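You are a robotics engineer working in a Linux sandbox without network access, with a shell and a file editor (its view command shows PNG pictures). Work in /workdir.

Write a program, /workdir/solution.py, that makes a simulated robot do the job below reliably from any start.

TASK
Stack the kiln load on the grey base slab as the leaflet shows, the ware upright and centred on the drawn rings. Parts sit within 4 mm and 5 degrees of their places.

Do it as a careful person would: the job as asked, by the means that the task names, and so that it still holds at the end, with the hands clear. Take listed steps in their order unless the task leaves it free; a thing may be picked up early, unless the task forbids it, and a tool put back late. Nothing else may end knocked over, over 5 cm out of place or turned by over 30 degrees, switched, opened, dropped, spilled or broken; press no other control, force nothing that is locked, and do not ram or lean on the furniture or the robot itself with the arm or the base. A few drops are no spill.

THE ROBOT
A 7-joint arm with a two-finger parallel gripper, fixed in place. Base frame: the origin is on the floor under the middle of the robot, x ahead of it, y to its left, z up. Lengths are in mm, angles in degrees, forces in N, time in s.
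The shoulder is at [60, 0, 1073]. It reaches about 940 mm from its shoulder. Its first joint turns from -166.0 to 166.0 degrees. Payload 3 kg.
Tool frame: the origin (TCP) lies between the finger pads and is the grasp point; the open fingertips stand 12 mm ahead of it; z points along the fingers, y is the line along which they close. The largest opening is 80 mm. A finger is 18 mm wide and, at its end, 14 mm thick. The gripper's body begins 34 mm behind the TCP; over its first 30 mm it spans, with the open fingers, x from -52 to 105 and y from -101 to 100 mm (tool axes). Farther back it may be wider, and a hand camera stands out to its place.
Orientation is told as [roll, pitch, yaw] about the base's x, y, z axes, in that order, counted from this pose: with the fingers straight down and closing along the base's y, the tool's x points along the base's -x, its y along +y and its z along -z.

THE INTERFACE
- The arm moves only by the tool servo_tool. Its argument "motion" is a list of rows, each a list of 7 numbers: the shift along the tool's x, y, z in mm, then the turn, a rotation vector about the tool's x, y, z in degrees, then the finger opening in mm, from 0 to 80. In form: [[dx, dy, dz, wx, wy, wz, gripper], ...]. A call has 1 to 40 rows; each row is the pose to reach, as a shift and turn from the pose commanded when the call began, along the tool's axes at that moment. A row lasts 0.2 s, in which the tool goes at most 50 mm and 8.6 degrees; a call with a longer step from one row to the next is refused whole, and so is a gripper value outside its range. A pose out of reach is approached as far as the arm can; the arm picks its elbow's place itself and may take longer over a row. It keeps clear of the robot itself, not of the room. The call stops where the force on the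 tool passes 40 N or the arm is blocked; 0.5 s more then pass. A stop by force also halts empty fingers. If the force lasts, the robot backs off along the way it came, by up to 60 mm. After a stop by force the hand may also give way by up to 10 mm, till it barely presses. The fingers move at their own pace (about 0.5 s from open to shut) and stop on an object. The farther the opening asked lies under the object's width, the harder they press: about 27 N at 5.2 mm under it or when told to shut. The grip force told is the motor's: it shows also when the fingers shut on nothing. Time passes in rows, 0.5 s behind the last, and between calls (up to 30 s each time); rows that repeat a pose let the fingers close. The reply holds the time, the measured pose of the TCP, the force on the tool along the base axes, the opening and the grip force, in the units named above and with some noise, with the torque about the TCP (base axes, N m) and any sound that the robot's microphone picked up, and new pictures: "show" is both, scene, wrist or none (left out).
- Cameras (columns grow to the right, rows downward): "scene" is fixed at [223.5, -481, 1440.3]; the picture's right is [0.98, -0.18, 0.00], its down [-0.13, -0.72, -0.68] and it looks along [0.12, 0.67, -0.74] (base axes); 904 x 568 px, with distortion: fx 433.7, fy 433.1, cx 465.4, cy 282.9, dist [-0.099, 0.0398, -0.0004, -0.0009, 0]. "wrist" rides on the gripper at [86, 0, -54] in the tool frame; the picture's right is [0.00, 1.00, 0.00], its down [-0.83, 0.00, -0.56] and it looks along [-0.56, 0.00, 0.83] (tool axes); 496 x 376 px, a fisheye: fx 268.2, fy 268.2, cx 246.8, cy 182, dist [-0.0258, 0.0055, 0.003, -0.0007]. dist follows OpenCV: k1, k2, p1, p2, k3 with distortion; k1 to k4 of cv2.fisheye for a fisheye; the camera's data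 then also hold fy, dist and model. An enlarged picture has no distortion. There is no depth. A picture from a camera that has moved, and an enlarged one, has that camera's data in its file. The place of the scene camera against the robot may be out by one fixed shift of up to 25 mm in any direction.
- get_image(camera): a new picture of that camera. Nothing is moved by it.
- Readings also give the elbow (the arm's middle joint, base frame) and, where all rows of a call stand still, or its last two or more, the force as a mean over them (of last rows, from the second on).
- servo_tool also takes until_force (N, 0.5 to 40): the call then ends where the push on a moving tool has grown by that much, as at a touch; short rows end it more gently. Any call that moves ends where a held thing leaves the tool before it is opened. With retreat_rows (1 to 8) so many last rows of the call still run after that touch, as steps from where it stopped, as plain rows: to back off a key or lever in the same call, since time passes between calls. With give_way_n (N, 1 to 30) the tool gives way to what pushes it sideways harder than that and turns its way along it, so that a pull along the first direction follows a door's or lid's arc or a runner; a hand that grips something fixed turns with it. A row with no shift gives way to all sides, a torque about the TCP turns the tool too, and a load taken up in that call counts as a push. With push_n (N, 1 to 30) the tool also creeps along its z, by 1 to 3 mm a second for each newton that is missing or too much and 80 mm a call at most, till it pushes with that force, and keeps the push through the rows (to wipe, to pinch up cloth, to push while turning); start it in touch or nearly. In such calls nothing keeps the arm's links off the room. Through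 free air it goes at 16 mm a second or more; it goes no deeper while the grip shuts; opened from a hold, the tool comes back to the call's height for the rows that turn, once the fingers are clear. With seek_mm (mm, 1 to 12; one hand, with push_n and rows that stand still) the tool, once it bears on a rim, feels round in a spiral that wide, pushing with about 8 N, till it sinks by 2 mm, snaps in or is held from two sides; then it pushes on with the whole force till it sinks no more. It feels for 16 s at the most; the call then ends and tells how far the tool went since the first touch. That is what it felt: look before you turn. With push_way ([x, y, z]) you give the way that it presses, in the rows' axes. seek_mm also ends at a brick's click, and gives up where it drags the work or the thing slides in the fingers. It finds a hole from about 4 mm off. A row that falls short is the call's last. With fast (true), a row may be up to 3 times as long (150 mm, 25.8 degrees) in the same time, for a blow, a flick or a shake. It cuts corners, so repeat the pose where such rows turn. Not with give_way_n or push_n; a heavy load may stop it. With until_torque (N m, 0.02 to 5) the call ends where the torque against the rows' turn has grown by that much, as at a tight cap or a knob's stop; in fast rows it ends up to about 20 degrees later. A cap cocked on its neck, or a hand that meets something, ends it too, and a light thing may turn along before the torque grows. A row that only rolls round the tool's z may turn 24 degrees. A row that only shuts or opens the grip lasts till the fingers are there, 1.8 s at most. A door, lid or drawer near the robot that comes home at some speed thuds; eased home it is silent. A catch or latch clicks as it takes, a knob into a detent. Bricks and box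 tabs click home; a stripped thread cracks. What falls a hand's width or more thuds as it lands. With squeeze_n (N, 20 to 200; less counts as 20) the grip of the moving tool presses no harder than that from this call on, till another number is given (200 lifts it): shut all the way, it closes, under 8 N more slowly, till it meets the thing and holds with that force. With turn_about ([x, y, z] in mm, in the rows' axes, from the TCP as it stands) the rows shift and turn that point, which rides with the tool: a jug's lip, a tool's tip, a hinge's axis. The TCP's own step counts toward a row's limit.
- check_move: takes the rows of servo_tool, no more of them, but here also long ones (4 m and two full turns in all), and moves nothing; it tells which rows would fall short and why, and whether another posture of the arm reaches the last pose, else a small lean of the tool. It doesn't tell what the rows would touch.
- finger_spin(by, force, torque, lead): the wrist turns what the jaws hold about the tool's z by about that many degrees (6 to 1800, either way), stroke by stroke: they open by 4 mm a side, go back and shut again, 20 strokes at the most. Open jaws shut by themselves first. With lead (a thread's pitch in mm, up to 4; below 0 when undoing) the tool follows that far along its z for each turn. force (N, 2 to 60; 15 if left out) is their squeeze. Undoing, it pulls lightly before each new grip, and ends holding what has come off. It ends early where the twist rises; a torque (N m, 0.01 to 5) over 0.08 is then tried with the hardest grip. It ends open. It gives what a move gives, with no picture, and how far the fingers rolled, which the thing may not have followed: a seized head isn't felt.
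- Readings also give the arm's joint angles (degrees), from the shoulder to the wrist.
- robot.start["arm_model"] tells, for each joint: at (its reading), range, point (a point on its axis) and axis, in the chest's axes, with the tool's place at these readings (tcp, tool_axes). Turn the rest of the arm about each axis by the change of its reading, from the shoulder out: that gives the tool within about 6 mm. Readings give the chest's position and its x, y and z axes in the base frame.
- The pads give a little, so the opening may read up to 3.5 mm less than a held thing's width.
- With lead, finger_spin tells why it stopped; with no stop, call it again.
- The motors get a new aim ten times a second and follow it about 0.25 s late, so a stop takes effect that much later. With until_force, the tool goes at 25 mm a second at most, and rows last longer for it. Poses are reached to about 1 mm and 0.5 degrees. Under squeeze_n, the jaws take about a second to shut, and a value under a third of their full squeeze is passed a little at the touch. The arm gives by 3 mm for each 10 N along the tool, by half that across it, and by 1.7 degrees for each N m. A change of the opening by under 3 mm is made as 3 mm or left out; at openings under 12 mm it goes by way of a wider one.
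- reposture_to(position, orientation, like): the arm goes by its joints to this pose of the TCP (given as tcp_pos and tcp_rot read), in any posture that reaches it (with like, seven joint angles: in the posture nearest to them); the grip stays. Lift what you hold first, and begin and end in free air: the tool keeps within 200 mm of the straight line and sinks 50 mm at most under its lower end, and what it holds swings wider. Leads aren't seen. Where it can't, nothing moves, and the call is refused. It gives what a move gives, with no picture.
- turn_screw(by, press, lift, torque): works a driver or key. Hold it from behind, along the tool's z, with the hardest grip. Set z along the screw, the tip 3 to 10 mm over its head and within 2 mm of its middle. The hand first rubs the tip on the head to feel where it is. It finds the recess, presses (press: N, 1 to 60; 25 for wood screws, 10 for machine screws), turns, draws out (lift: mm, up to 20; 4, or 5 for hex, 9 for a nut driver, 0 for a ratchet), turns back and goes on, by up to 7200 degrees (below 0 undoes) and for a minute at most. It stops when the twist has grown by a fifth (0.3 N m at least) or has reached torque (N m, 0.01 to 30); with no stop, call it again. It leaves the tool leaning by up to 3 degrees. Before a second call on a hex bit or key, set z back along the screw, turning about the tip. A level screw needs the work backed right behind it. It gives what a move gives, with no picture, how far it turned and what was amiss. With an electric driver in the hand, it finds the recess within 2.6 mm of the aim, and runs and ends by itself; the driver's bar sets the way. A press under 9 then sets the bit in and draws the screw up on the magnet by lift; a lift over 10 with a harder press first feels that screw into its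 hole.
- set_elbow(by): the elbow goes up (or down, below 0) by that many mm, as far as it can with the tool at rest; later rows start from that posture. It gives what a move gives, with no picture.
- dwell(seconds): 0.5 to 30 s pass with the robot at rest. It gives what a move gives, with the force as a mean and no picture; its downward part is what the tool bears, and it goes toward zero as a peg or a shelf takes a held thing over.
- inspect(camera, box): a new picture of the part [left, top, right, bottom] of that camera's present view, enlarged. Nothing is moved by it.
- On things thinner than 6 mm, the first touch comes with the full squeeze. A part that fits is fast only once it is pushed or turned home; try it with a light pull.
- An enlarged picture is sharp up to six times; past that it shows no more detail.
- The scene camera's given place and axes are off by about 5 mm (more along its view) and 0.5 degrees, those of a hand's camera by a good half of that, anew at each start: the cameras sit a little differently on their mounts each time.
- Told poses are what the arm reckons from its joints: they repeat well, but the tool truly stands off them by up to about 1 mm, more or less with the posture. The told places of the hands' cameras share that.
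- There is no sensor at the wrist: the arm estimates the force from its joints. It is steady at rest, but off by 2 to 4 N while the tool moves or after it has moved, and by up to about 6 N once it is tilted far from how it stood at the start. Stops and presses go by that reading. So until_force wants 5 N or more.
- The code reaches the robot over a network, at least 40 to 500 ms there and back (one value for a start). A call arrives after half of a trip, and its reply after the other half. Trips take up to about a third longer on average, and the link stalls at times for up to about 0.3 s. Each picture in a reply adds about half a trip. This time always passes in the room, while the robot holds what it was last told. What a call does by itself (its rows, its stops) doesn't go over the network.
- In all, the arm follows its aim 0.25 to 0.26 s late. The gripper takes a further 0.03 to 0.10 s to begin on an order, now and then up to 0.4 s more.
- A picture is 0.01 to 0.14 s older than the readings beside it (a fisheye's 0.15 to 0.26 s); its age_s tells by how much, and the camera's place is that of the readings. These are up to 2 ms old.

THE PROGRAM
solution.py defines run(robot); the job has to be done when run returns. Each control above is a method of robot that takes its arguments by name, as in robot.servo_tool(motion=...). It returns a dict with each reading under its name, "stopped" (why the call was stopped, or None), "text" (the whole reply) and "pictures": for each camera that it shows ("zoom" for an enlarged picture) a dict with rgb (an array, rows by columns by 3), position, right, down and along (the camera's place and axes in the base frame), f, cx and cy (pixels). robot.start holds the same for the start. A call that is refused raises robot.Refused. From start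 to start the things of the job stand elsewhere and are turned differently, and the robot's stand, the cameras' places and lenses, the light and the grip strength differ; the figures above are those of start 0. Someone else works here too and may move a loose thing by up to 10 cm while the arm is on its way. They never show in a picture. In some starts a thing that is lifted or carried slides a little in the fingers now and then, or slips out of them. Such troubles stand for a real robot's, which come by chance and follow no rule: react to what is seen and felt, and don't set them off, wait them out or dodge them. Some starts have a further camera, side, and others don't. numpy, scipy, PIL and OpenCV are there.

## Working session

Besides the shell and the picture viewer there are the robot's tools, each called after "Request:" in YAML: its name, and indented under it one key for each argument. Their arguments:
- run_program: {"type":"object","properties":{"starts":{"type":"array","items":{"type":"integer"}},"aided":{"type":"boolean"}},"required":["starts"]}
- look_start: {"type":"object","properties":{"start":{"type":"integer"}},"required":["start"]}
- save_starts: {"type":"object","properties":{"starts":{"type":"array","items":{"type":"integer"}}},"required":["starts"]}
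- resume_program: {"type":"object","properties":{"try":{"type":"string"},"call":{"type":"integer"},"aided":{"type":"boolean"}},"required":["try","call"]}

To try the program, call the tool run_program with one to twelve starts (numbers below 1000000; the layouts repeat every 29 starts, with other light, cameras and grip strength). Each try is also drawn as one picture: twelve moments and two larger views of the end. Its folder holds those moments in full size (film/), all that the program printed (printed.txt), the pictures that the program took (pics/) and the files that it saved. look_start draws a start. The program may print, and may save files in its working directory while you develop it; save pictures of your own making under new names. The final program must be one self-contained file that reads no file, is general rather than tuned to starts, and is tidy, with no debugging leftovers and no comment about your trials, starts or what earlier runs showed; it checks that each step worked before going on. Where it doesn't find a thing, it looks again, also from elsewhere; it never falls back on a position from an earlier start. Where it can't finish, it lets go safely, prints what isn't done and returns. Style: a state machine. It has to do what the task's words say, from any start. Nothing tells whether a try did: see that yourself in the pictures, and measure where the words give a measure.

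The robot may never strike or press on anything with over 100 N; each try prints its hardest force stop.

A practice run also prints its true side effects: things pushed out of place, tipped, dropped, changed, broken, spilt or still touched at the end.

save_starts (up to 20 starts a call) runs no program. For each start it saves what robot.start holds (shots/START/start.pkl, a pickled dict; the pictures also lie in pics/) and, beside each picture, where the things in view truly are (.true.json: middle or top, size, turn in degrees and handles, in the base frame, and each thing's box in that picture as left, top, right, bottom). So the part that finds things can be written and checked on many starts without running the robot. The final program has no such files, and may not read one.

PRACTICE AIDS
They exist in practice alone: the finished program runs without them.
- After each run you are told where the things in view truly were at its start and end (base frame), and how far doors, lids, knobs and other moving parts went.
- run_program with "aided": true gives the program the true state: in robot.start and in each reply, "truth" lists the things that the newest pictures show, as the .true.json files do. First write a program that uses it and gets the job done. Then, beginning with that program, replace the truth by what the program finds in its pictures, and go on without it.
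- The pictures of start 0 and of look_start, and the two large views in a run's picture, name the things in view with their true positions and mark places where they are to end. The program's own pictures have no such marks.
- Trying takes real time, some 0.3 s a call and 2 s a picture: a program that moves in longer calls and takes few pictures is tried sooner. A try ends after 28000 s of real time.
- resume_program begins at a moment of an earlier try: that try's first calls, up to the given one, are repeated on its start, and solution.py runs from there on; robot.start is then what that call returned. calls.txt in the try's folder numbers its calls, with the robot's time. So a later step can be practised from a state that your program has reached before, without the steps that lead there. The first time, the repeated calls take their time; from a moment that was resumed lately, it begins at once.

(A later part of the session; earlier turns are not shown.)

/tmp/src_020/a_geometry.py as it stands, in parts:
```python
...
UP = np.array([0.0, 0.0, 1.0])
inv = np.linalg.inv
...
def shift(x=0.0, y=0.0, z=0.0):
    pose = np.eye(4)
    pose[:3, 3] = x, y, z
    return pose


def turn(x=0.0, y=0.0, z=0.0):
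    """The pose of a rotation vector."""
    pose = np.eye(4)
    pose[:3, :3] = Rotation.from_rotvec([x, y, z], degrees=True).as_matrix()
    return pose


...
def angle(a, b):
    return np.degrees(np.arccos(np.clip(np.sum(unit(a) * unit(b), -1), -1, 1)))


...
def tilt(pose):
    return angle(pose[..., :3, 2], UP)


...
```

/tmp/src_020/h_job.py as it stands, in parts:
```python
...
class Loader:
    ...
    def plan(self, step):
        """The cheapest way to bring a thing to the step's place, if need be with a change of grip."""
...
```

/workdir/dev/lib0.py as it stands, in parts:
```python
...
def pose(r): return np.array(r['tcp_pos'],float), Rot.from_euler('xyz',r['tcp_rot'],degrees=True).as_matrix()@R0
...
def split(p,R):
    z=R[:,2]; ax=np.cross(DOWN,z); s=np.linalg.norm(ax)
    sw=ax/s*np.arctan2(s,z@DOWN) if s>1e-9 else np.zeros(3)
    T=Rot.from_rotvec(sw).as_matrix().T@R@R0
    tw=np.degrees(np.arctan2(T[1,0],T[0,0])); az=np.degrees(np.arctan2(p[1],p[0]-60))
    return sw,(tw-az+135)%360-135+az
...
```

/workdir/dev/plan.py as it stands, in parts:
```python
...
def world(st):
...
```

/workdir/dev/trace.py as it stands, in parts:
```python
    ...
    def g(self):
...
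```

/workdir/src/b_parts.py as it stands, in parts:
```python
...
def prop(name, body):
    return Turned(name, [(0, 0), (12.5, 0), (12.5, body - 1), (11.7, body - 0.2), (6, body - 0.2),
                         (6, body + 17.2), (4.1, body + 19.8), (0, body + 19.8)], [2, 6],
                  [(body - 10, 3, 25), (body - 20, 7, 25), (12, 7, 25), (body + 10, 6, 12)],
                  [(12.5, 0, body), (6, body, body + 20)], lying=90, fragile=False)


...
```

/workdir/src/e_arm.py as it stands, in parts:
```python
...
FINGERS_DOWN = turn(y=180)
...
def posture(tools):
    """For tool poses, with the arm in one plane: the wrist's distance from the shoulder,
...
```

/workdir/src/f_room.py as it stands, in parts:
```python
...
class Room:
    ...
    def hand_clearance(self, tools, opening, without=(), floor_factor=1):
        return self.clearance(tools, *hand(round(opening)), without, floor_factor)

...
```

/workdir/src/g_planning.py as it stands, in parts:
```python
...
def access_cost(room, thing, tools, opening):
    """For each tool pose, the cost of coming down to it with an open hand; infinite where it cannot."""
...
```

```bash
cd /workdir; cat src/g_planning.py
```

```text
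# ---------------------------------------------------------------- choosing grips

HOVER = 70
DEAR, DEAREST, REGRIP_COST = 9, 25, 3
LEANS = (0, 8, 15, 22, 30, 38, 45, 53, 60, 68, 75, 90, 105, 120, 135, 150)


@dataclass
class Move:
    """How a thing is to be taken to a goal."""
    thing: Thing
    goal: np.ndarray
    grip: np.ndarray  # the thing's pose in the frame of the tool
    width: float
    cost: float
    mishaps: int = 0

    @property
    def opening(self):
        return self.width + self.thing.shape.finger_room

    @property
    def pick(self):
        return self.thing.pose @ inv(self.grip)

    @property
    def place(self):
        return self.goal @ inv(self.grip)


def posture_cost(tools):
    slope = angle(tools[:, :3, 2], -UP)
    return np.maximum(strain(tools), strain(backed_off(tools, HOVER))) + np.where(slope < 95, slope / 30, np.inf)


def access_cost(room, thing, tools, opening):
    """For each tool pose, the cost of coming down to it with an open hand; infinite where it cannot."""
    cost = posture_cost(tools)
    gaps = np.full(len(tools), 14.0)
    for distance in (0, 12, 25, 45, HOVER):
        open_ = np.isfinite(cost) & (gaps > 3)
        if open_.any():
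            gap = room.hand_clearance(backed_off(tools[open_], distance), opening, (thing,), floor_factor=4)
            gaps[open_] = np.minimum(gaps[open_], gap)
    return cost + np.where(gaps > 3, (14 - gaps) ** 2 / 16, np.inf)


def twist_between(a, b):
    return np.abs(posture(a)[3] - posture(b)[3])


@functools.cache
def grip_families(shape):
    """Sets of grips that differ only in their azimuth, as (cost, width, tool poses in the part's frame)."""
    families = []
    for (rank, (touch, depth, width)), lean, side in itertools.product(enumerate(shape.holds), LEANS, (1, -1)):
        tools = np.array([shift(*touch) @ turn(z=a) @ turn(y=side * lean) @ FINGERS_DOWN @ shift(z=-depth)
                          for a in shape.azimuths])
        skin = apply(inv(tools[0]), shape.skin)
        if (lean or side > 0) and min(block.distance(skin).min() for block in HAND_BODY + HAND_REST) > 2:
            eye = spot(tools[0] @ CAMERA_MOUNT, np.zeros(3))
            poor_view = np.clip((angle(eye - touch, UP) - 68) / 10, 0, 2) * (1 if shape.fragile else 2 * shape.has_front)
            cost = lean / 40 + rank / 2 + norm(touch[:2]) / 15 + (4 if width < 20 else 0) + poor_view
            families.append((cost, width, tools))
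    return families


def direct_moves(room, thing, goal):
    """Moves whose grip serves both to pick the thing up and to set it down at the goal, the cheapest first."""
    def least_cost(family):
        cost, _, tools = family
        return cost + sum(posture_cost(pose @ tools).min() for pose in (thing.pose, goal))

    ready = []
    for family in sorted(grip_families(thing.shape), key=least_cost):
        while ready and ready[0].cost <= least_cost(family):
            yield ready.pop(0)
        if least_cost(family) > DEAREST:
            return
        cost, width, tools = family
        picks, places, opening = thing.pose @ tools, goal @ tools, width + thing.shape.finger_room
        pick_cost = cost + access_cost(room, thing, picks, opening)
        if pick_cost.min() < DEAREST:
            totals = pick_cost[:, None] + access_cost(room, thing, places, opening - 4)
            totals += twist_between(picks[:, None], places) / 120
            if thing.shape.has_front:
                totals[~np.eye(len(tools), dtype=bool)] = np.inf
            for pick in np.argsort(totals.min(1))[:12:3]:
                place = totals[pick].argmin()
                ready.append(Move(thing, places[place] @ inv(tools[pick]), inv(tools[pick]), width, totals[pick, place]))
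            ready = sorted((move for move in ready if move.cost < DEAREST), key=lambda move: move.cost)
    yield from ready


def replan_place(room, move, tool):
    """Turn the goal about its axis to suit a grip that has changed. Tells whether the hand fits there."""
    spins = (0,) if move.thing.shape.has_front else range(0, 360, 5)
    goals = move.goal @ np.array([turn(z=spin) for spin in spins])
    places = goals @ inv(move.grip)
    cost = access_cost(room, move.thing, places, move.opening - 4) + twist_between(tool, places) / 120
    cost[1:] += 1
    if np.isfinite(cost.min()):
        move.goal = goals[cost.argmin()]
    return np.isfinite(cost.min())


def parking_spots(room, thing, away_from=SHOULDER):
    """A few free spots on the board, well apart, the roomiest and handiest first."""
    spots = apply(room.slab, grid(np.arange(-380, 381, 20), np.arange(-165, -104, 20), [BOARD_TOP]))
    others = np.vstack([apply(room.slab, SLAB.skin)]
                       + [apply(each.pose, each.shape.skin) for each in room.things if each is not thing])
    space = np.minimum(norm(spots[:, None, :2] - others[:, :2], axis=2).min(1), norm(spots - away_from, axis=1) / 2.5)
    merit = (np.minimum(space, 60) * 3 + np.minimum(space, 110) - norm(spots - thing.middle, axis=1) / 25
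             - np.abs(norm(spots[:, :2] - SHOULDER[:2], axis=1) - 500) / 6)
    chosen = []
    for each in spots[np.argsort(-merit)]:
        if len(chosen) < 5 and all(norm(each - other) > 55 for other in chosen):
            chosen.append(each)
    return chosen


def standing_at(room, shape, point):
    return [shift(*point - UP * shape.skin[:, 2].min()) @ turn(z=heading(room.slab) + a)
            for a in ((0, 90, 180, 270) if shape.has_front else (0,))]


def lying_at(room, shape, point):
    poses = [turn(z=heading(room.slab) + a) @ turn(y=sorted({*shape.resting_tilts, 90})[1]) @ shift(*-shape.middle)
             for a in (90, -90, 45, 135, 0, 180, -45, -135)]
    return [shift(*point - UP * apply(pose, shape.skin)[:, 2].min()) @ pose for pose in poses]


def is_free(room, thing, pose):
    hull = apply(pose, thing.shape.skin)
    others = [block for other in room.things if other is not thing for block in other.blocks]
    return min(block.distance(hull).min() for block in others + [SLAB.blocks[0].at(room.slab)]) > 8


def onward_cost(room, thing, start, goals):
    """The cost of taking the thing to one of the goals, supposing that it is at the start."""
    true_pose, thing.pose = thing.pose, start
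    costs = [move.cost for goal in goals for move in itertools.islice(direct_moves(room, thing, goal), 1)]
    thing.pose = true_pose
    return min(costs, default=np.inf)


def detours(room, thing, goal, later):
    """Moves to places from which the thing can go on to its goal, in the later room; the cheapest first.

    A fallen thing may have to be laid down the right way round before it can be stood up."""
    moves = []
    for point in parking_spots(room, thing):
        standing = standing_at(room, thing.shape, point)
        for place in standing + (lying_at(room, thing.shape, point) if tilt(thing.pose) > 60 else []):
            if max(difference(place, thing.pose, thing.shape)) < 20 or not is_free(room, thing, place):
                continue
            there = list(itertools.islice(direct_moves(room, thing, place), 3))
            if there:
                onward = onward_cost(later, thing, place, [goal])
                if tilt(place) > 60:
                    onward = min(onward, onward_cost(room, thing, place, standing) + 2 * REGRIP_COST)
                for move in there:
                    move.cost += onward + REGRIP_COST * (1 + thing.detours)
                moves += [move for move in there if np.isfinite(move.cost)]
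        if any(move.cost < DEAR + REGRIP_COST for move in moves):
            break
    return sorted(moves, key=lambda move: move.cost)


# ---------------------------------------------------------------- progress

PLACED, TOLERATED = (2.8, 3.5), (3.9, 4.9)


class Load:
    """The leaflet's steps, held against what is in the room."""

    def __init__(self, room):
        self.room, self.steps = room, leaflet()

    def place(self, step):
        return self.room.slab @ step.place

    def part(self, step):
        """The thing that is at the step's place, however well it sits there."""
        return next((thing for thing in self.room.things
                     if thing.kind == step.kind and difference(thing.pose, self.place(step))[0] < 22), None)

    def stacked(self):
        return list(filter(None, map(self.part, self.steps)))

    def loose(self, kind=None):
        stacked = self.stacked()
        return [thing for thing in self.room.things if thing not in stacked and kind in (None, thing.kind)]

    def missing(self):
        """The kinds of parts whose whereabouts are not known."""
        kinds = Counter(step.kind for step in self.steps) - Counter(thing.kind for thing in self.room.things)
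        return list(kinds.elements())

    def closed_steps(self):
        """The steps whose parts lie under a shelf or carry another part."""
        begun = [step for step in self.steps if self.part(step)]
        top = max((self.steps.index(step) for step in begun if step.shape is SHELF), default=0)
        top += top > 0 and begun[-1].shape is not SHELF
        return self.steps[:top] + [under for step in begun for under in step.rests_on if self.part(under)]

    def next_step(self):
        closed = self.closed_steps()
        return next((step for step in self.steps
                     if step not in closed and not self.done(step, PLACED if step.tries < 3 else TOLERATED)), None)

    def goal(self, step, slack=0.6):
        """The step's place, moved along with the parts that carry it but for some slack."""
        offsets = [self.part(under).pose[:2, 3] - self.place(under)[:2, 3] for under in step.rests_on
                   if self.part(under)]
        offset = np.mean(offsets or [np.zeros(2)], 0)
        return shift(*unit(offset) * max(norm(offset) - slack, 0)) @ self.place(step)

    def done(self, step, limits=TOLERATED):
        thing = self.part(step)
        return bool(thing) and all(np.less(difference(thing.pose, target, step.shape), limits).all()
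                                   for target in (self.place(step), self.goal(step, 0)))

    def room_before(self, step, thing):
        """The room as it will be when this thing is wanted for this step."""
        turn_of = self.steps.index(step)
        to_come = {each.kind for each in self.steps[turn_of:]} - {step.kind}
        return Room(self.room.slab, [Thing(*each.kind, self.place(each)) for each in self.steps[:turn_of]]
                    + [other for other in self.loose() if other is thing or other.kind in to_come], True)


class Planner:
    """Chooses the next move."""

    def __init__(self, load, can_reach):
        self.load, self.room, self.can_reach = load, load.room, can_reach
        self.cornered = []  # (step, thing) for things that the stack will make hard to get at
        self.bad_picks = []

    def look_ahead(self):
        load, self.cornered = self.load, []
        for thing in load.loose():
            step = [step for step in load.steps if step.kind == thing.kind][-1]
            if thing.shape is not SHELF and norm(thing.middle - self.room.slab[:3, 3]) < 300:
                if onward_cost(load.room_before(step, thing), thing, thing.pose, [load.place(step)]) > DEAR:
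                    self.cornered.append((step, thing))

    def next_move(self, step):
        return self.early_move() or self.step_move(step) or self.clearing_move(step)

    def early_move(self):
        """A move that takes a cornered thing to a better place while that is still easy."""
        for step, thing in self.cornered:
            if thing in self.load.loose() and not thing.detours:
                later = self.load.room_before(step, thing)
                move = self.first_possible(detours(self.room, thing, self.load.place(step), later))
                if move and move.cost < DEAR + REGRIP_COST:
                    return move
        return None

    def step_move(self, step):
        """The cheapest way to bring a thing to the step's place, if need be with a change of grip."""
        room, goal = self.room, self.load.goal(step)
        things = self.load.loose(step.kind)
        on_stack = [thing for thing in things if norm(thing.middle[:2] - goal[:2, 3]) < 45]
        things = list(filter(None, [self.load.part(step)])) or on_stack or things
        moves = [self.first_possible(heapq.merge(*(direct_moves(room, thing, goal) for thing in things),
                                                 key=lambda move: move.cost))]
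        if moves[0] is None or moves[0].cost > DEAR:
            moves += [self.first_possible(detours(room, thing, goal, room)) for thing in things]
        return min(filter(None, moves), key=lambda move: move.cost, default=None)

    def clearing_move(self, step):
        """A move that takes away a loose thing that bars the step."""
        room, goal = self.room, self.load.goal(step)
        for thing, other in itertools.product(self.load.loose(step.kind), self.load.loose()):
            near = min(norm(other.middle - place) for place in (thing.middle, goal[:3, 3])) < 170
            if near and other is not thing and other.shape is not SHELF:
                cleared = Room(room.slab, [each for each in room.things if each is not other], True)
                if any(direct_moves(cleared, thing, goal)) or detours(cleared, thing, goal, cleared):
                    move = self.first_possible(move for point in parking_spots(room, other, thing.middle)
                                               for place in standing_at(room, other.shape, point)
                                               for move in direct_moves(room, other, place))
                    if move:
                        return move
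        return None

    def first_possible(self, moves):
        for move in moves:
            untried = all(np.greater(difference(move.pick, pick), (8, 25)).any() for pick in self.bad_picks)
            ends = [backed_off(move.pick, HOVER), move.pick, backed_off(move.place, HOVER), move.place]
            if untried and self.can_reach(ends):
                return move
        return None
```

```bash
cd /workdir; cat src/h_job.py; cat dev/plan.py; cat dev/trace.py
```

```text
# ---------------------------------------------------------------- the job

MOST_SETBACKS, MOST_CHOICES = 40, 70
ABOVE_SEAT = 34
# Pressing on a shelf can tip it or topple its props, so parts are let go this far above their seats.
LET_GO = 1.3
SWEEPS = ((-55, 350, 0), (30, 300, 40), (-150, 300, -40), (-40, 300, 120))


class Loader:
    """A state machine: each state is a method that returns the next one."""

    def __init__(self, robot):
        self.arm = Arm(robot)
        self.room = self.load = self.planner = self.step = self.move = self.view = None
        self.holding = self.reviewed = self.searched = False
        self.suspected = []  # places at which to look for missing things
        self.setbacks = self.choices = 0

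    def run(self):
        state = self.find_slab
        while state:
            try:
                state = state()
            except (Trouble, self.arm.robot.Refused) as trouble:
                print(f"{state.__name__}: {trouble}")
                self.setbacks += 1
                state = self.recover if self.setbacks < MOST_SETBACKS else self.give_up

    # ---- states: getting to know the bench

    def find_slab(self):
        arm = self.arm
        near = sorted((15, 40, 65), key=lambda side: abs(side - bearing(arm.pose[:3, 3])))
        for radius, side in itertools.product((460, 400), (*near, -10)):
            tool = shift(*SHOULDER) @ turn(z=side) @ shift(radius, 0, 20) @ FINGERS_DOWN
            arm.go([tool])
            view = arm.close_view(spot(tool @ CAMERA_MOUNT, UP * 430), 230)
            for shape, pose in find_plates(view, np.arange(700, 831, 10)):
                if shape is SLAB:
                    self.room = Room(pose)
                    return self.measure_slab
        print("The base slab is not to be seen.")
        return self.give_up

    def measure_slab(self):
        """Find the slab's pose, the camera's mount and the colour of the light."""
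        room, arm = self.room, self.arm
        views = [self.look_at(room.slab[:3, 3], distance, 125, yaw, lean)
                 for yaw, lean, distance in ((-60, 10, 260), (60, 20, 240), (150, 20, 240), (0, 0, 270))]
        result = calibrate(views, room.slab)
        if result is None:
            raise Trouble("the slab does not show clearly")
        room.slab, arm.mount = result
        top = apply(room.slab, grid(np.arange(-90, 91, 15), np.arange(-70, 71, 14), [0]))
        arm.grey = np.median(np.vstack([sample(view.colours, view.project(top[view.sees(top)]))
                                        for view in views]), 0)[1:]
        self.load = Load(room)
        self.planner = Planner(self.load, arm.can_reach)
        return self.search

    def search(self):
        """Look for whatever is missing: where it is suspected, and all along the bench."""
        room = self.room
        room.all_seen = False
        self.look_closer()
        for y, distance, yaw in SWEEPS:
            if self.load.missing():
                way = 1 if spot(inv(room.slab), self.arm.pose[:3, 3])[0] < 0 else -1
                views = [self.look_at(spot(room.slab, [x, y, 0]), distance, 0.56 * distance, yaw)
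                         for x in np.linspace(-380, 340, 5)[::way]]
                self.suspected += self.take_stock(views, CERTAIN)
                self.look_closer()
        room.all_seen = self.searched = True
        self.planner.look_ahead()
        return self.choose

    # ---- states: one part after the other

    def choose(self):
        """Take the first step that is not done, and a thing and a move for it."""
        step = self.step = self.load.next_step()
        self.move = None
        if self.arm.heard_fall or not self.reviewed and (step is None or step.shape is SHELF or self.load.part(step)):
            return self.review
        if step is None:
            return self.finish
        self.unwind()
        self.move = self.planner.next_move(step)
        self.choices += 1
        if self.move and self.choices < MOST_CHOICES:
            return self.approach
        if self.load.missing() and not self.searched:
            return self.search
        print(f"There is no way to bring the {step.name} to its place.")
        return self.give_up

    def review(self):
        """Measure all that is open to view on the stack."""
        load = self.load
        self.arm.heard_fall = False
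        closed = [load.part(step) for step in load.closed_steps()]
        things = [thing for thing in load.stacked() if thing not in closed]
        if things:
            middle = spot(self.room.slab, UP * 15 + UP * min(thing.pose[2, 3] - self.room.slab[2, 3] for thing in things))
            self.expect([self.look_at(middle, 270, 125, yaw, 15) for yaw in (-50, 50)], things)
        self.reviewed = True
        return self.choose

    def approach(self):
        arm, move = self.arm, self.move
        planned = move.pick
        arm.opening = move.opening
        self.travel(backed_off(planned, HOVER))
        arm.raise_elbow()
        self.view = arm.wide_view()
        self.expect([self.view], [move.thing])
        distance, degrees = difference(planned, move.pick)
        if distance > 4 or degrees > 6 or self.load.next_step() is not self.step:
            return self.choose
        return self.grip

    def grip(self):
        arm, move, thing = self.arm, self.move, self.move.thing
        arm.go([backed_off(move.pick, 38)], 2 * SLOW)
        arm.go([move.pick], until_force=TOUCH)
        self.expect([arm.wide_view()], [thing], [self.view])
        arm.settle(move.pick)
        self.holding = True
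        arm.set_fingers(0, squeeze_n=SOFT_GRIP)
        if not thing.shape.fragile:
            arm.set_fingers(0, squeeze_n=FULL_GRIP)
        error = inv(arm.pose) @ move.pick
        move.grip = shift(error[0, 3], 0, error[2, 3]) @ turn(y=turn_vector(error)[1]) @ move.grip
        self.check_hold()
        arm.go([within_reach(shift(z=25) @ arm.pose)], SLOW)
        return self.carry

    def carry(self):
        """Bring the thing over its goal, and see how it sits in the fingers."""
        arm, move = self.arm, self.move
        self.check_hold()
        if not replan_place(self.room, move, arm.pose):
            return self.park
        self.travel(backed_off(move.place, ABOVE_SEAT))
        arm.go([backed_off(move.place, move.thing.shape.lead_in + 6)], until_force=TOUCH)
        self.check_hold()
        seen = self.held_pose()
        distance, degrees = difference(seen, move.grip, move.thing.shape)
        if distance > 1.3 or degrees > 3:
            move.grip = seen
        if distance > 3.2 or degrees > 5:
            raise Trouble(f"the {move.thing.shape.name} has slid in the fingers")
        return self.set_down

    def set_down(self):
        arm, move, thing = self.arm, self.move, self.move.thing
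        arm.settle(backed_off(move.place, thing.shape.lead_in))
        touched = arm.ease_to(backed_off(move.place, LET_GO))
        self.check_hold()
        height = arm.pose[2, 3] - move.place[2, 3]
        if touched and height > 5:
            move.goal = shift(*turn(z=120 * move.mishaps)[:3, 0] * 1.5) @ move.goal
            raise Trouble(f"the {thing.shape.name} stops {height:.0f} mm above its seat")
        thing.pose = move.goal
        self.release()
        return self.check

    def check(self):
        """See where the thing has come to stand."""
        if self.load.part(self.step) is self.move.thing:
            self.step.tries += 1
        else:
            self.move.thing.detours += 1
        self.expect([self.arm.wide_view()], [self.move.thing])
        return self.choose

    # ---- states: trouble and the end

    def recover(self):
        arm, move = self.arm, self.move
        if self.load is None:
            return self.find_slab
        if self.holding and self.grip_is_sound():
            move.mishaps += 1
            arm.go([within_reach(shift(z=20) @ arm.pose)], SLOW)
            return self.carry if move.mishaps < 4 else self.park if move.mishaps < 7 else self.put_down
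        if self.holding:
            self.forget(move.thing, arm.pose[:3, 3], move.thing.middle)
            self.release()
        elif move:
            if arm.reply["stopped"]:
                self.planner.bad_picks.append(move.pick)
                self.suspected.append(move.thing.middle)
            if difference(arm.pose, move.pick)[0] < HOVER / 2:
                arm.back_off(HOVER)
        self.move = None
        return self.search

    def park(self):
        """Find a free place on the board for a thing that has to be gripped anew."""
        move = self.move
        move.mishaps = max(move.mishaps, 4)
        for places in (standing_at, lying_at) if move.thing.shape is not SHELF else (standing_at,):
            for point in parking_spots(self.room, move.thing):
                for move.goal in places(self.room, move.thing.shape, point):
                    if is_free(self.room, move.thing, move.goal) and replan_place(self.room, move, self.arm.pose):
                        return self.carry
        return self.put_down

    def put_down(self):
        """Lay the thing on the board just as it hangs."""
        arm, thing = self.arm, self.move.thing
        place = parking_spots(self.room, thing)[0]
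        with contextlib.suppress(Trouble):
            self.travel(shift(*place + UP * 120 - arm.pose[:3, 3]) @ arm.pose)
        self.let_down()
        self.forget(thing, arm.pose[:3, 3])
        return self.search

    def give_up(self):
        with contextlib.suppress(Trouble, self.arm.robot.Refused):
            if self.holding:
                self.let_down()
        return self.finish

    def finish(self):
        with contextlib.suppress(Trouble, self.arm.robot.Refused):
            if self.load:
                self.travel(self.room.viewpoint(spot(self.room.slab, [0, -40, 147]), 300, self.arm.opening))
        undone = [step for step in self.load.steps if not self.load.done(step)] if self.load else leaflet()
        print("Not done: " + ", ".join(step.name for step in undone) if undone else "The kiln load is stacked.")

    # ---- what is where

    def forget(self, thing, *places):
        if thing in self.room.things:
            self.room.things.remove(thing)
        self.suspected += places
        self.searched = False

    def look_closer(self):
        for _ in range(10):
            if not self.suspected:
                break
            place = np.array([*self.suspected[0][:2], self.room.slab[2, 3]])
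            views = [self.look_at(place, 290, 150, yaw) for yaw in (-45, 45)]
            self.take_stock(views, CONFIRMED)
            self.suspected = [other for other in self.suspected
                              if self.load.missing() and norm(other[:2] - place[:2]) > 50]

    def take_stock(self, views, bar):
        """Drop the things that the views no longer show, and add those that they do.

        Gives the places of the finds that stay under the bar."""
        room, load = self.room, self.load
        self.confirm(views, load.loose())
        for view in views:
            if (SHELF, "grey") in load.missing():
                for shape, pose in find_plates(view, room.slab[2, 3] + np.array([5, -3, -11, 61, 147])):
                    if shape is SHELF and all(norm(thing.middle - pose[:3, 3]) > 50
                                              for thing in room.things if thing.shape is SHELF):
                        room.things.append(Thing(SHELF, "grey", settled(SHELF, refine(SHELF, pose, views), room.floors(), 3)))
        cells = apply(room.slab, grid(np.arange(-600, 421, 6), np.arange(-260, 141, 6), [0]))
        for thorough in (False, True):
            wanted = [kind for kind in load.missing() if kind[0] is not SHELF]
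            finds = list(find_loose(views, wanted, cells, room.floors(), room.screens(), thorough))
            sure = [thing for score, thing in finds if score > (bar if thorough else CERTAIN)]
            for thing in sure:
                thing.pose = settled(thing.shape, thing.pose, room.floors())
            room.things += sure
        return [thing.middle for _, thing in finds if thing not in sure]

    def confirm(self, views, measured, earlier_views=(), needed=()):
        """Check the known things against the views, and measure some of them anew. Gives those that are gone."""
        room, gone = self.room, []
        closed = [self.load.part(step) for step in self.load.closed_steps()]
        for thing in list(room.things):
            screens, core = room.screens((thing,)), apply(thing.pose, thing.shape.core)
            clear = views if thing in needed else [view for view in views if view.shows_well(core, screens)]
            if clear and thing not in closed:
                score, pose = measure(thing, clear, earlier_views, screens, room.floors((thing,)))
                if score < (LIKELY if thing in needed else FAINT):
                    self.forget(thing, thing.middle)
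                    gone.append(thing)
                elif thing in needed or thing in measured and score > CERTAIN:
                    thing.pose = pose
        return gone

    def expect(self, views, things, earlier_views=()):
        gone = self.confirm(views, (), earlier_views, things)
        if gone:
            raise Trouble(f"a {gone[0].shape.name} is not where it was")

    def held_pose(self):
        """The held thing's pose in the frame of the tool, by a new picture."""
        thing = self.move.thing
        score, pose = measure_held(thing, self.move.grip, self.arm.wide_view(), self.room.screens((thing,)))
        if score < FAINT:
            raise Trouble(f"the {thing.shape.name} does not show in the fingers")
        return pose

    # ---- moving

    def travel(self, tool):
        arm, move = self.arm, self.move
        load = (move.thing, move.grip) if self.holding else ()
        arm.go(self.room.route(arm.pose, tool, max(arm.gap, arm.opening), *load))

    def unwind(self):
        """Bring the arm back to its usual posture if its elbow has swung round."""
        arm = self.arm
        if abs(arm.reply["joint angles"][2]) > 80:
            side = np.clip(bearing(arm.pose[:3, 3]), -30, 90)
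            self.travel(shift(*SHOULDER) @ turn(z=side) @ shift(440, 0, 60) @ FINGERS_DOWN)
            with contextlib.suppress(arm.robot.Refused):
                arm.reposture(like=[side, -20, 0, 130, 0, 70, 0])

    def look_at(self, place, distance, margin, yaw, lean=10):
        self.arm.opening = 80
        self.travel(self.room.viewpoint(place, distance, 80, yaw, lean))
        self.arm.raise_elbow()
        return self.arm.close_view(place, margin)

    def grip_is_sound(self):
        return self.move.width * 0.45 < self.arm.gap < self.move.width + 6 and self.arm.reply["finger_force"] > 5

    def check_hold(self):
        if not self.grip_is_sound():
            raise Trouble(f"the {self.move.thing.shape.name} is not in the fingers")

    def let_down(self):
        self.arm.follow([shift(z=-350) @ self.arm.pose], 3, until_force=TOUCH)
        self.release()

    def release(self):
        self.holding = self.reviewed = self.searched = False
        if self.grip_is_sound():
            self.arm.set_fingers(max(self.arm.gap + 3.1, self.move.width + 2))  # the jaws hem it in while it drops
        self.arm.set_fingers(self.move.opening - 4)
        self.arm.back_off(HOVER)


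def run(robot):
    Loader(robot).run()
exec(open('/workdir/dev/off.py').read())
SH={'short kiln prop':SHORT_PROP,'tall kiln prop':TALL_PROP,'unfired pinch pot':POT,'drip saucer':SAUCER,'unfired beaker':BEAKER,'cone pack':CONE_PACK,'unfired salt dish':BOWL,'slotted kiln shelf':SHELF}
LYING={6:176,0:179,16:-177,22:-88}
def world(st):
    tr=truth(st); sh=[t for t in tr if 'shelf' in t['name']]
    slab=shift(*np.mean([t['centre'] for t in sh],0)[:2],764)@turn(z=sh[0]['yaw'])@shift(y=-30)
    room=Room(slab); room.all_seen=True
    cols={SHORT_PROP:['buff']*3,TALL_PROP:['buff']*3,POT:['blue','green','yellow'],SAUCER:['terracotta']*2,BEAKER:['green','blue'],CONE_PACK:['clay'],BOWL:['yellow'],SHELF:['grey']*2}
    for t in tr:
        s=SH.get(t['name'])
        if s is None: continue
        c=np.array(t['centre'])
        if s is SHELF: p=shift(*c[:2],769)@turn(z=t['yaw'])
        else:
            az=heading(slab)+(LYING[st] if t['tilt']>80 else -90)
            p=shift(*c)@turn(z=az)@turn(y=t['tilt'])@turn(z=t['yaw']-az)@shift(*-s.middle)
            p=settled(s,p,room.floors(),3); p[2,3]-=floor_gap(s,p,room.floors())
        room.things.append(Thing(s,cols[s].pop(0),p))
    return room
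def desc(room,m):
    tool=inv(m.grip); r=lambda p:(inv(room.slab)@p)
    return f"{m.thing.shape.name} {r(m.thing.pose)[:3,3].round()} t{tilt(m.thing.pose):.0f} -> {r(m.goal)[:3,3].round()} z{r(m.goal)[:3,2].round(1)} c{m.cost:.1f} w{m.width:.0f} lean{angle(tool[:3,2],-UP):.0f} slope{angle(m.pick[:3,2],-UP):.0f}/{angle(m.place[:3,2],-UP):.0f}"
def play(room,o,until=None,hook=None,thr=8):
    load=Load(room); load.steps=[s for s in load.steps if s.shape is not BOWL or any(t.shape is BOWL for t in room.things)]
    pl=Planner(load,lambda e:True); pl.look_ahead()
    for n in range(40):
        step=load.next_step()
        if step is None or until and until(load): return True
        t0=time.time(); m=pl.next_move(step)
        if m is None: o.append(f'NO WAY {step.name}'); return False
        try: room.route(within_reach(shift(z=25)@m.pick),backed_off(m.place,ABOVE_SEAT),m.opening,m.thing,m.grip)
        except Trouble as e: o.append('NO ROUTE')
        d=desc(room,m)+f' {time.time()-t0:.0f}s'
        m.thing.pose=m.goal
        if load.part(step) is not m.thing: m.thing.detours+=1; o.append('* '+d)
        elif m.cost>thr: o.append('  '+d)
    o.append('LOOP'); return False
if __name__=='__main__':
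  for st in map(int,sys.argv[1:]):
    o=[]; t0=time.time(); play(world(st),o)
    print(st,f'{time.time()-t0:.0f}s','\n    '.join(o),flush=True)


# ================= DEV ONLY
import pickle,time,os
np.set_printoptions(suppress=True,precision=1,linewidth=200)
LOG=[]; TXT=[]; JOB=[None]; T0=time.time(); C0=time.process_time()
def say(*a): TXT.append(' '.join(str(x) for x in a))
def rel(p):
    s=JOB[0].room.slab if JOB[0] and JOB[0].room else np.eye(4); q=inv(s)@p
    return f"{q[:3,3].round(1)} t{tilt(q):.1f} h{heading(q):.0f}"
_view=Arm.view
def view(self,picture):
    v=_view(self,picture); pic=dict(picture); pic['rgb']=cv2.imencode('.jpg',picture['rgb'],[1,96])[1]; j=JOB[0]
    LOG.append(dict(tag=STATE[0],pic=pic,tool=self.pose,gap=self.gap,mount=self.mount,grey=self.grey,slab=j.room.slab if j.room else None,
        things=[(t.shape.name,t.colour,t.pose) for t in j.room.things] if j.room else [],holding=j.holding,
        move=(j.room.things.index(j.move.thing) if j.move.thing in j.room.things else -1,j.move.grip,j.move.goal) if j.move else None))
    say('   view',len(LOG)-1); LASTV[0]=v; return v
Arm.view=view; STATE=['']; LASTV=[None]
_note=Arm.note; NCALL=[0]
def note(self,reply):
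    _note(self,reply); NCALL[0]+=1
    if JOB[0]: say('   t%.1f'%reply['t'],rel(self.pose@FINGERS_DOWN),'gap',reply['finger_gap'],'gf',reply['finger_force'],'F',reply['wrist_force'],'q',np.round(reply['joint angles']).astype(int).tolist(),(reply["stopped"] or "")[:75].replace("the force on the tool ","").replace("stopped in ",""),[l for l in reply['text'].split('\n') if 'sound' in l or 'reach' in l or 'heard' in l])
Arm.note=note
_measure=measure
def measure(thing,views,earlier,screens,floors):
    sc,p=_measure(thing,views,earlier,screens,floors)
    if VERB[0]: d=difference(thing.pose,p,thing.shape); VERB[0].append(f"{thing.shape.name[:5]}{thing.colour[0]}={sc:.2f}({d[0]:.1f}/{d[1]:.0f})")
    return sc,p
VERB=[None]
def wrapstate(name):
    f=getattr(Loader,name)
    def g(self):
        JOB[0]=self; STATE[0]=name; say(name.upper(),self.step.name if self.step else '',f'[{time.time()-T0:.0f}s cpu {time.process_time()-C0:.0f}]')
        try: r=f(self)
        except Exception as e: say('   !!',repr(e)); raise
        if name=='choose' and self.move and self.step:
            m=self.move; say('   plan',m.thing.shape.name,rel(m.thing.pose),'->',rel(m.goal),f'cost {m.cost:.1f} w{m.width} lean {angle(inv(m.grip)[:3,2],-UP):.0f}')
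        if name=='search': say('   missing',[(s.name,c) for s,c in self.load.missing()],'cornered',[(s.name,rel(t.pose)) for s,t in self.planner.cornered]); [say('     ',t.shape.name,t.colour,rel(t.pose)) for t in self.room.things]
        if name=='measure_slab': d=inv(CAMERA_MOUNT)@self.arm.mount; say('   slab',self.room.slab[:3,3],round(heading(self.room.slab),2),'mount',d[:3,3],turn_vector(d))
        if name=='check': t=self.move.thing; say('   placed',self.step.name,(inv(self.move.goal)@t.pose)[:3,3],'%.1f/%.1f'%difference(t.pose,self.load.place(self.step),t.shape))
        return r
    g.__name__=name; setattr(Loader,name,g)
for n in 'find_slab measure_slab search review choose approach grip carry set_down check recover park put_down give_up finish'.split():
    if hasattr(Loader,n): wrapstate(n)
_confirm=Loader.confirm
def confirm(self,*a,**k):
    VERB[0]=['   seen']
    r=_confirm(self,*a,**k); say(*VERB[0]); VERB[0]=None
    if r: say('   LOST',[(t.shape.name,t.colour,rel(t.pose)) for t in r])
    return r
Loader.confirm=confirm
_fl=find_loose
def find_loose(views,wanted,cells,floors,screens,thorough):
    r=list(_fl(views,wanted,cells,floors,screens,thorough))
    if wanted: say('   found',thorough,[f"{t.shape.name[:5]}{t.colour[0]}={sc:.2f}"+(rel(t.pose) if sc<CERTAIN else '') for sc,t in r])
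    return r
_held=Loader.held_pose
def held_pose(self):
    p=_held(self); m=self.move; g=p
    v=LASTV[0]; sc=match(m.thing.shape,m.thing.colour,v.tool@p,[v],self.room.screens((m.thing,)))
    say('   inhand','later',f'{sc:.2f}','shift',g[:3,3]-m.grip[:3,3],'swing',swing(m.grip[:3,2],g[:3,2]),'spin',turn_vector(g@inv(m.grip))[2].round(1)); return p
Loader.held_pose=held_pose
def can_reach(self,poses):
    t=self.robot.check_move(motion=self.rows(self.path(poses, 200, 40)))["text"]; r="every row is in reach" in t
    if not r: say('   cannot reach',t[:260].replace('\n',' | '))
    return r
Arm.can_reach=can_reach
_run=run
def run(robot):
    try: _run(robot)
    finally:
        say(f'END {time.time()-T0:.0f}s cpu {time.process_time()-C0:.0f}')
        j=JOB[0]
        for s in j.load.steps if j.load else ():
            if j.load.part(s): say('  ',s.name,s.tries,(inv(j.load.place(s))@j.load.part(s).pose)[:3,3])
        open('trace.txt','w').write('\n'.join(TXT)+'\n'); pickle.dump(LOG,open('log.pkl','wb'))
```

```bash
cd /workdir; cat dev/off.py | head -40; cat dev/sum.py; ls dev shots | head -80
```

```text
import glob,pickle,json,time,sys,os
for f in sorted(glob.glob('/workdir/src/*.py')): exec(compile(open(f).read(),f,'exec'))
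np.set_printoptions(suppress=True,linewidth=170)
def load(st,run='008'):
    d=pickle.load(open(f'/workdir/runs/{run}_start{st}/log.pkl','rb'))
    for e in d['log']:
        if e['pic']['rgb'].ndim==1: e['pic']['rgb']=cv2.imdecode(e['pic']['rgb'],1)
    return d
def grey_of(d):
    if 'grey' not in d:
        pts=apply(d['slab'],grid(np.arange(-90,91,15),np.arange(-70,71,14),[0]))
        vs=[View(e['pic'],e['tool'],e['gap'],d['mount'],0) for e in d['log'] if e['tag']=='cal']
        d['grey']=np.median(np.vstack([sample(v.colours,v.project(pts[v.sees(pts)])) for v in vs]),0)[1:]
    return d['grey']
def mk(e,d):
    v=View(e['pic'],e['tool'],e['gap'],d['mount'],grey_of(d)); v.rgb=e['pic']['rgb']; v.tag=e['tag']; return v
def truth(st): return json.load(open(f'/workdir/shots/{st%29}/pics/000_scene.true.json'))['things']
S8=[29,30,31,33,35,41,43,45,48,51,24,55]
def overlay(v,items,gain=None):
    im=v.rgb[:,:,::-1].astype(float); im=np.clip(im*(gain if gain is not None else 120/im.mean()),0,255).astype(np.uint8).copy()
    for shape,pose,*col in items:
        for u in v.trace(shape,pose)[1]: cv2.circle(im,(int(u[0]*16),int(u[1]*16)),10,col[0] if col else (0,0,255),-1,16,4)
    return im
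SHN={s.name:s for s in (SHORT_PROP,TALL_PROP,POT,SAUCER,BEAKER,CONE_PACK,BOWL,SHELF)}
_logs={}
def entry(run,k):
    if run not in _logs: _logs[run]=pickle.load(open(f'/workdir/runs/{run}/log.pkl','rb'))
    e=_logs[run][k]; pic=dict(e['pic']); pic['rgb']=cv2.imdecode(pic['rgb'],1)
    room=Room(e['slab'],[Thing(SHN[n],c,p) for n,c,p in e['things']],True) if e['slab'] is not None else None
    v=View(pic,e['tool'],e['gap'],e['mount'],e['grey']); v.rgb=pic['rgb']; v.tag=e['tag']
    return e,v,room
def crop(v,items,size=370,screens=()):
    P=np.vstack([v.project(apply(p,s.skin)) for s,p,*c in items]); c=(P.min(0)+P.max(0))/2; h=np.ptp(P,axis=0).max()/2+14; k=size/(2*h)
    M=np.array([[k,0,size/2-k*c[0]],[0,k,size/2-k*c[1]]]); im=cv2.warpAffine(v.rgb[...,::-1],M,(size,size),flags=cv2.INTER_CUBIC)
    im=np.clip(im*(125/im.mean()),0,255).astype(np.uint8)
    for s,p,col in items:
        for u in v.trace(s,p,screens)[1]@M[:,:2].T+M[:,2]: cv2.circle(im,(int(u[0]*16),int(u[1]*16)),20,col,-1,16,4)
    return im
def sheet(ims,n=4,path='/workdir/pics/v.png'):
    ims=list(ims)
import sys,re,glob,numpy as np
for d in sys.argv[1:]:
    L=open(d+'/trace.txt').read().split('\n'); print('==',d,[l for l in L if l.startswith('END')])
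    step=''; placed=[]; cr=0; low=[]; first=[]
    for n,l in enumerate(L,1):
        m=re.match(r'([A-Z_]+) (.*?) ?\[',l)
        if m: state,step=m.group(1),m.group(2)
        if 'cannot reach' in l:
            cr+=1
            if cr==1: print(n,l[:200])
        if l.startswith('   placed'):
            e=float(l.split()[-1].split('/')[0]); placed.append(e)
            if e>2: print(n,l)
        if '!!' in l or 'LOST' in l or 'heard' in l or 'passed its limit' in l or 'changed by' in l or 'blocked' in l or 'left the' in l: print(n,state,step,re.sub(r' q \[.*?\]','',l)[:190])
        if l.startswith('   plan'):
            c=float(re.search(r'cost ([\d.]+)',l).group(1))
            if c>6 or ' t0.0 ' not in l.split('->')[0]: print(n,l[:150])
        if 'inhand' in l:
            v=[float(x) for x in re.findall(r'-?\d+\.\d*',l)]
            if 'later' in l and (np.linalg.norm(v[1:4])>2 or np.linalg.norm(v[4:7])>4) or 'first' in l and (np.linalg.norm(v[1:4])>3 or np.linalg.norm(v[4:7])>5) or v[0]<1.35: print(n,step,l)
        if l.startswith('   seen'):
            low+=[f'{n}:{x}' for x in l.split()[1:] if '=' in x and float(x.split('=')[1].split('(')[0])<1.4]
        if l.startswith('   found') and '] t' in l: print(n,l[:14],[x for x in l.split("', '") if '] t' in x])
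        if l.startswith('   missing') and l.count('[]')<2: print(n,l[:300])
    print('placed',len(placed),'max',max(placed,default=0),'mean %.1f'%np.mean(placed or [0]),'cannot',cr,'low',low[:12])
dev:
a.jpg
a.png
b.jpg
base.py
board.py
build.sh
cal0.py
cal1.py
col.py
col2.py
collect.py
cone.py
det.py
gt.pkl
gt.py
lib0.py
log23.pkl
m0.jpg
m12.jpg
m18.jpg
m24.jpg
m6.jpg
meas.py
mont.py
off.py
plan.py
plan2.py
plan3.py
pm.py
solution_009.py
sum.py
sv.py
t1.py
t2.py
t3.py
t4.py
t5.py
trace.py
tri.py
views.py

shots:
0
1
10
11
12
13
14
15
16
17
18
19
2
20
21
22
23
24
25
26
27
28
3
4
5
6
7
8
9
```

View /workdir/shots/6/pics/000_scene.png

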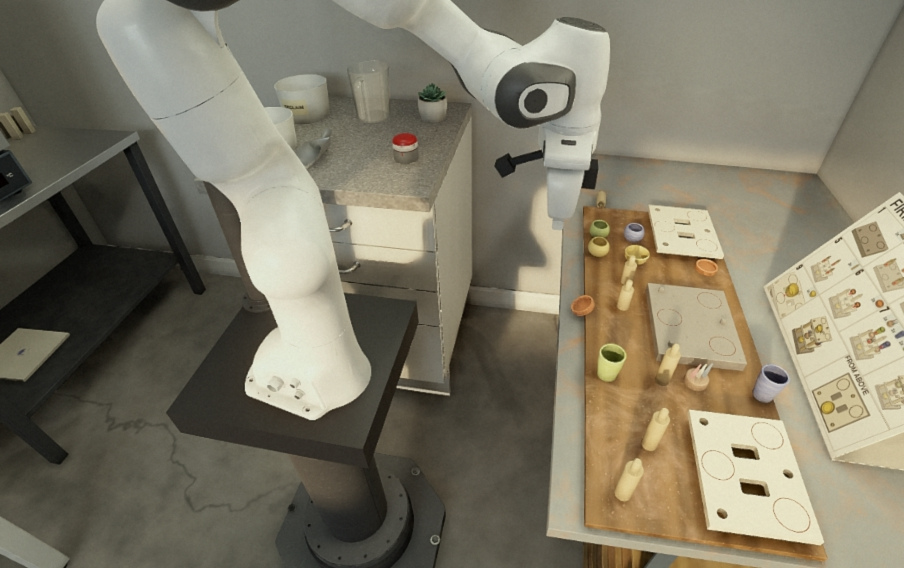

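```bash
cd /workdir; cat > /tmp/g6.py <<'EOF'
exec(open('/workdir/dev/plan.py').read().split("if __name__")[0])
room=world(6)
th=[t for t in room.things if tilt(t.pose)>80][0]
print((inv(room.slab)@th.pose).round(1))
res=[]
for h,depth in ((12,7),(9,7),(8,9),(16,7),(20,7),(30,7),(9,9)):
  for lean in range(90,152,5):
    for side in (1,-1):
      az=np.arange(0,360,5)
      tools=np.array([th.pose@shift(z=h)@turn(z=a)@turn(y=side*lean)@FINGERS_DOWN@shift(z=-depth) for a in az])
      c=access_cost(room,th,tools,38)
      for k in np.where(np.isfinite(c))[0]:
          st=posture(tools[k]); g=room.hand_clearance(tools[k][None],38,(th,),1)[0]
          res.append((c[k],h,depth,lean,side,az[k],np.round(st,0),g.round(1),angle(tools[k][:3,2],-UP).round()))
for r in sorted(res,key=lambda r:r[0])[:30]: print(r)
EOF
OMP_NUM_THREADS=1 python3 /tmp/g6.py
```

```text
[[   0.1   -0.    -1.  -434.1]
 [   1.    -0.     0.1 -163.4]
 [  -0.    -1.     0.   -21.5]
 [   0.     0.     0.     1. ]]
(np.float64(3.127007463642766), 8, 9, 105, -1, np.int64(85), array([711.,   6.,  44., -36.]), np.float64(5.0), np.float64(16.0))
(np.float64(3.226358494127593), 9, 9, 105, -1, np.int64(85), array([712.,   5.,  44., -36.]), np.float64(5.0), np.float64(16.0))
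(np.float64(3.4090833665589484), 20, 7, 115, -1, np.int64(90), array([709.,  17.,  37., -42.]), np.float64(3.6), np.float64(25.0))
(np.float64(3.535867557141288), 9, 7, 105, -1, np.int64(85), array([713.,   5.,  44., -36.]), np.float64(3.1), np.float64(16.0))
(np.float64(3.6582160289526295), 9, 9, 110, -1, np.int64(85), array([701.,   9.,  35., -38.]), np.float64(4.3), np.float64(20.0))
(np.float64(3.6699688396677477), 12, 7, 110, -1, np.int64(85), array([705.,   9.,  36., -38.]), np.float64(2.4), np.float64(20.0))
(np.float64(3.7330730414618283), 12, 7, 110, -1, np.int64(90), array([712.,  13.,  43., -39.]), np.float64(4.1), np.float64(20.0))
(np.float64(3.7884758621099266), 9, 7, 110, -1, np.int64(85), array([702.,   9.,  35., -38.]), np.float64(2.4), np.float64(20.0))
(np.float64(3.8422811810614523), 12, 7, 105, -1, np.int64(85), array([715.,   5.,  46., -36.]), np.float64(3.1), np.float64(16.0))
(np.float64(3.846780585841082), 16, 7, 110, -1, np.int64(90), array([715.,  13.,  45., -39.]), np.float64(4.1), np.float64(20.0))
(np.float64(3.9332347952716877), 8, 9, 100, -1, np.int64(80), array([715.,   2.,  47., -32.]), np.float64(2.9), np.float64(13.0))
(np.float64(4.037167705473792), 9, 9, 100, -1, np.int64(80), array([716.,   2.,  48., -32.]), np.float64(2.9), np.float64(13.0))
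(np.float64(4.047388562324863), 8, 9, 105, -1, np.int64(80), array([704.,   1.,  37., -34.]), np.float64(2.2), np.float64(17.0))
(np.float64(4.075265018801874), 16, 7, 110, -1, np.int64(85), array([708.,   9.,  37., -38.]), np.float64(2.4), np.float64(20.0))
(np.float64(4.150240758871129), 9, 9, 105, -1, np.int64(80), array([704.,   1.,  37., -34.]), np.float64(2.2), np.float64(17.0))
(np.float64(4.1970833439051685), 8, 9, 110, -1, np.int64(85), array([701.,   9.,  35., -38.]), np.float64(4.3), np.float64(20.0))
(np.float64(4.48140648667898), 20, 7, 110, -1, np.int64(85), array([711.,   9.,  39., -38.]), np.float64(2.4), np.float64(20.0))
(np.float64(4.5694445992165535), 9, 9, 110, -1, np.int64(90), array([709.,  14.,  41., -39.]), np.float64(6.0), np.float64(20.0))
(np.float64(4.572447334162892), 16, 7, 115, -1, np.int64(90), array([706.,  17.,  35., -42.]), np.float64(3.6), np.float64(25.0))
(np.float64(4.646133276148705), 16, 7, 115, -1, np.int64(85), array([699.,  13.,  29., -41.]), np.float64(1.9), np.float64(25.0))
(np.float64(4.685629329836019), 9, 7, 110, -1, np.int64(90), array([710.,  14.,  42., -39.]), np.float64(4.1), np.float64(20.0))
(np.float64(5.04845951530365), 20, 7, 115, -1, np.int64(85), array([703.,  13.,  30., -41.]), np.float64(1.9), np.float64(25.0))
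(np.float64(5.10781839372653), 8, 9, 110, -1, np.int64(90), array([708.,  14.,  41., -39.]), np.float64(6.0), np.float64(20.0))
(np.float64(5.1858930639300915), 8, 9, 110, -1, np.int64(80), array([694.,   4.,  29., -37.]), np.float64(1.5), np.float64(22.0))
(np.float64(5.287659538282806), 9, 9, 110, -1, np.int64(80), array([695.,   4.,  29., -37.]), np.float64(1.5), np.float64(22.0))
(np.float64(6.058044813611632), 30, 7, 115, -1, np.int64(85), array([711.,  13.,  34., -40.]), np.float64(1.9), np.float64(25.0))
(np.float64(6.575690973119107), 12, 7, 115, -1, np.int64(85), array([696.,  13.,  28., -41.]), np.float64(1.9), np.float64(25.0))
(np.float64(7.3794969202292675), 12, 7, 115, -1, np.int64(90), array([703.,  17.,  34., -42.]), np.float64(3.6), np.float64(25.0))
(np.float64(11.006434716935779), 12, 7, 115, -1, np.int64(95), array([710.,  22.,  41., -43.]), np.float64(0.8), np.float64(26.0))
(np.float64(11.397441245924183), 16, 7, 115, -1, np.int64(95), array([713.,  21.,  42., -42.]), np.float64(0.8), np.float64(26.0))
```

```bash
cd /workdir; sed -i 's/(12, 7, 25), (body + 10/(9, 9, 25), (body + 10/' src/b_parts.py; sed -i 's/75, 90, 105, 120, 135, 150)/75, 90, 100, 110, 120, 135, 150)/' src/g_planning.py; (OMP_NUM_THREADS=1 timeout 500 python3 dev/plan.py 6 16 > /tmp/p1.txt &  OMP_NUM_THREADS=1 timeout 500 python3 dev/plan.py 22 0 > /tmp/p2.txt; wait); cat /tmp/p1.txt /tmp/p2.txt
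```

```text
6 111s * cone pack [138. -14. -22.] t0 -> [  60. -165.  -22.] z[0. 0. 1.] c5.7 w42 lean0 slope0/0 4s
    * short prop [-434. -163.  -22.] t90 -> [ -95. -140.  -10.] z[-0.7 -0.7  0. ] c24.8 w25 lean100 slope13/10 27s
      short prop [ -95. -140.  -10.] t90 -> [ 75. -56.   0.] z[-0. -0.  1.] c13.3 w25 lean53 slope37/53 55s
    NO WAY right saucer
16 52s * cone pack [200. -91. -22.] t0 -> [ -80. -165.  -22.] z[-0.  0.  1.] c4.6 w42 lean0 slope0/0 2s
    * short prop [-427. -121.  -22.] t90 -> [-255. -100.  -10.] z[-0.7 -0.7  0. ] c17.0 w25 lean100 slope13/10 44s
      short prop [-255. -100.  -10.] t90 -> [ 75. -56.   0.] z[-0. -0.  1.] c8.9 w25 lean45 slope45/45 1s
22 53s * short prop [-202. -228.  -22.] t90 -> [ 380. -125.  -22.] z[-0. -0.  1.] c12.5 w25 lean90 slope1/90 46s
0 52s * short prop [-428.  -80.  -22.] t90 -> [-355.  -80.  -10.] z[-0.7 -0.7  0. ] c15.2 w25 lean90 slope8/0 44s
      short prop [-355.  -80.  -10.] t90 -> [ 75. -56.   0.] z[0. 0. 1.] c8.5 w25 lean45 slope45/45 1s
```

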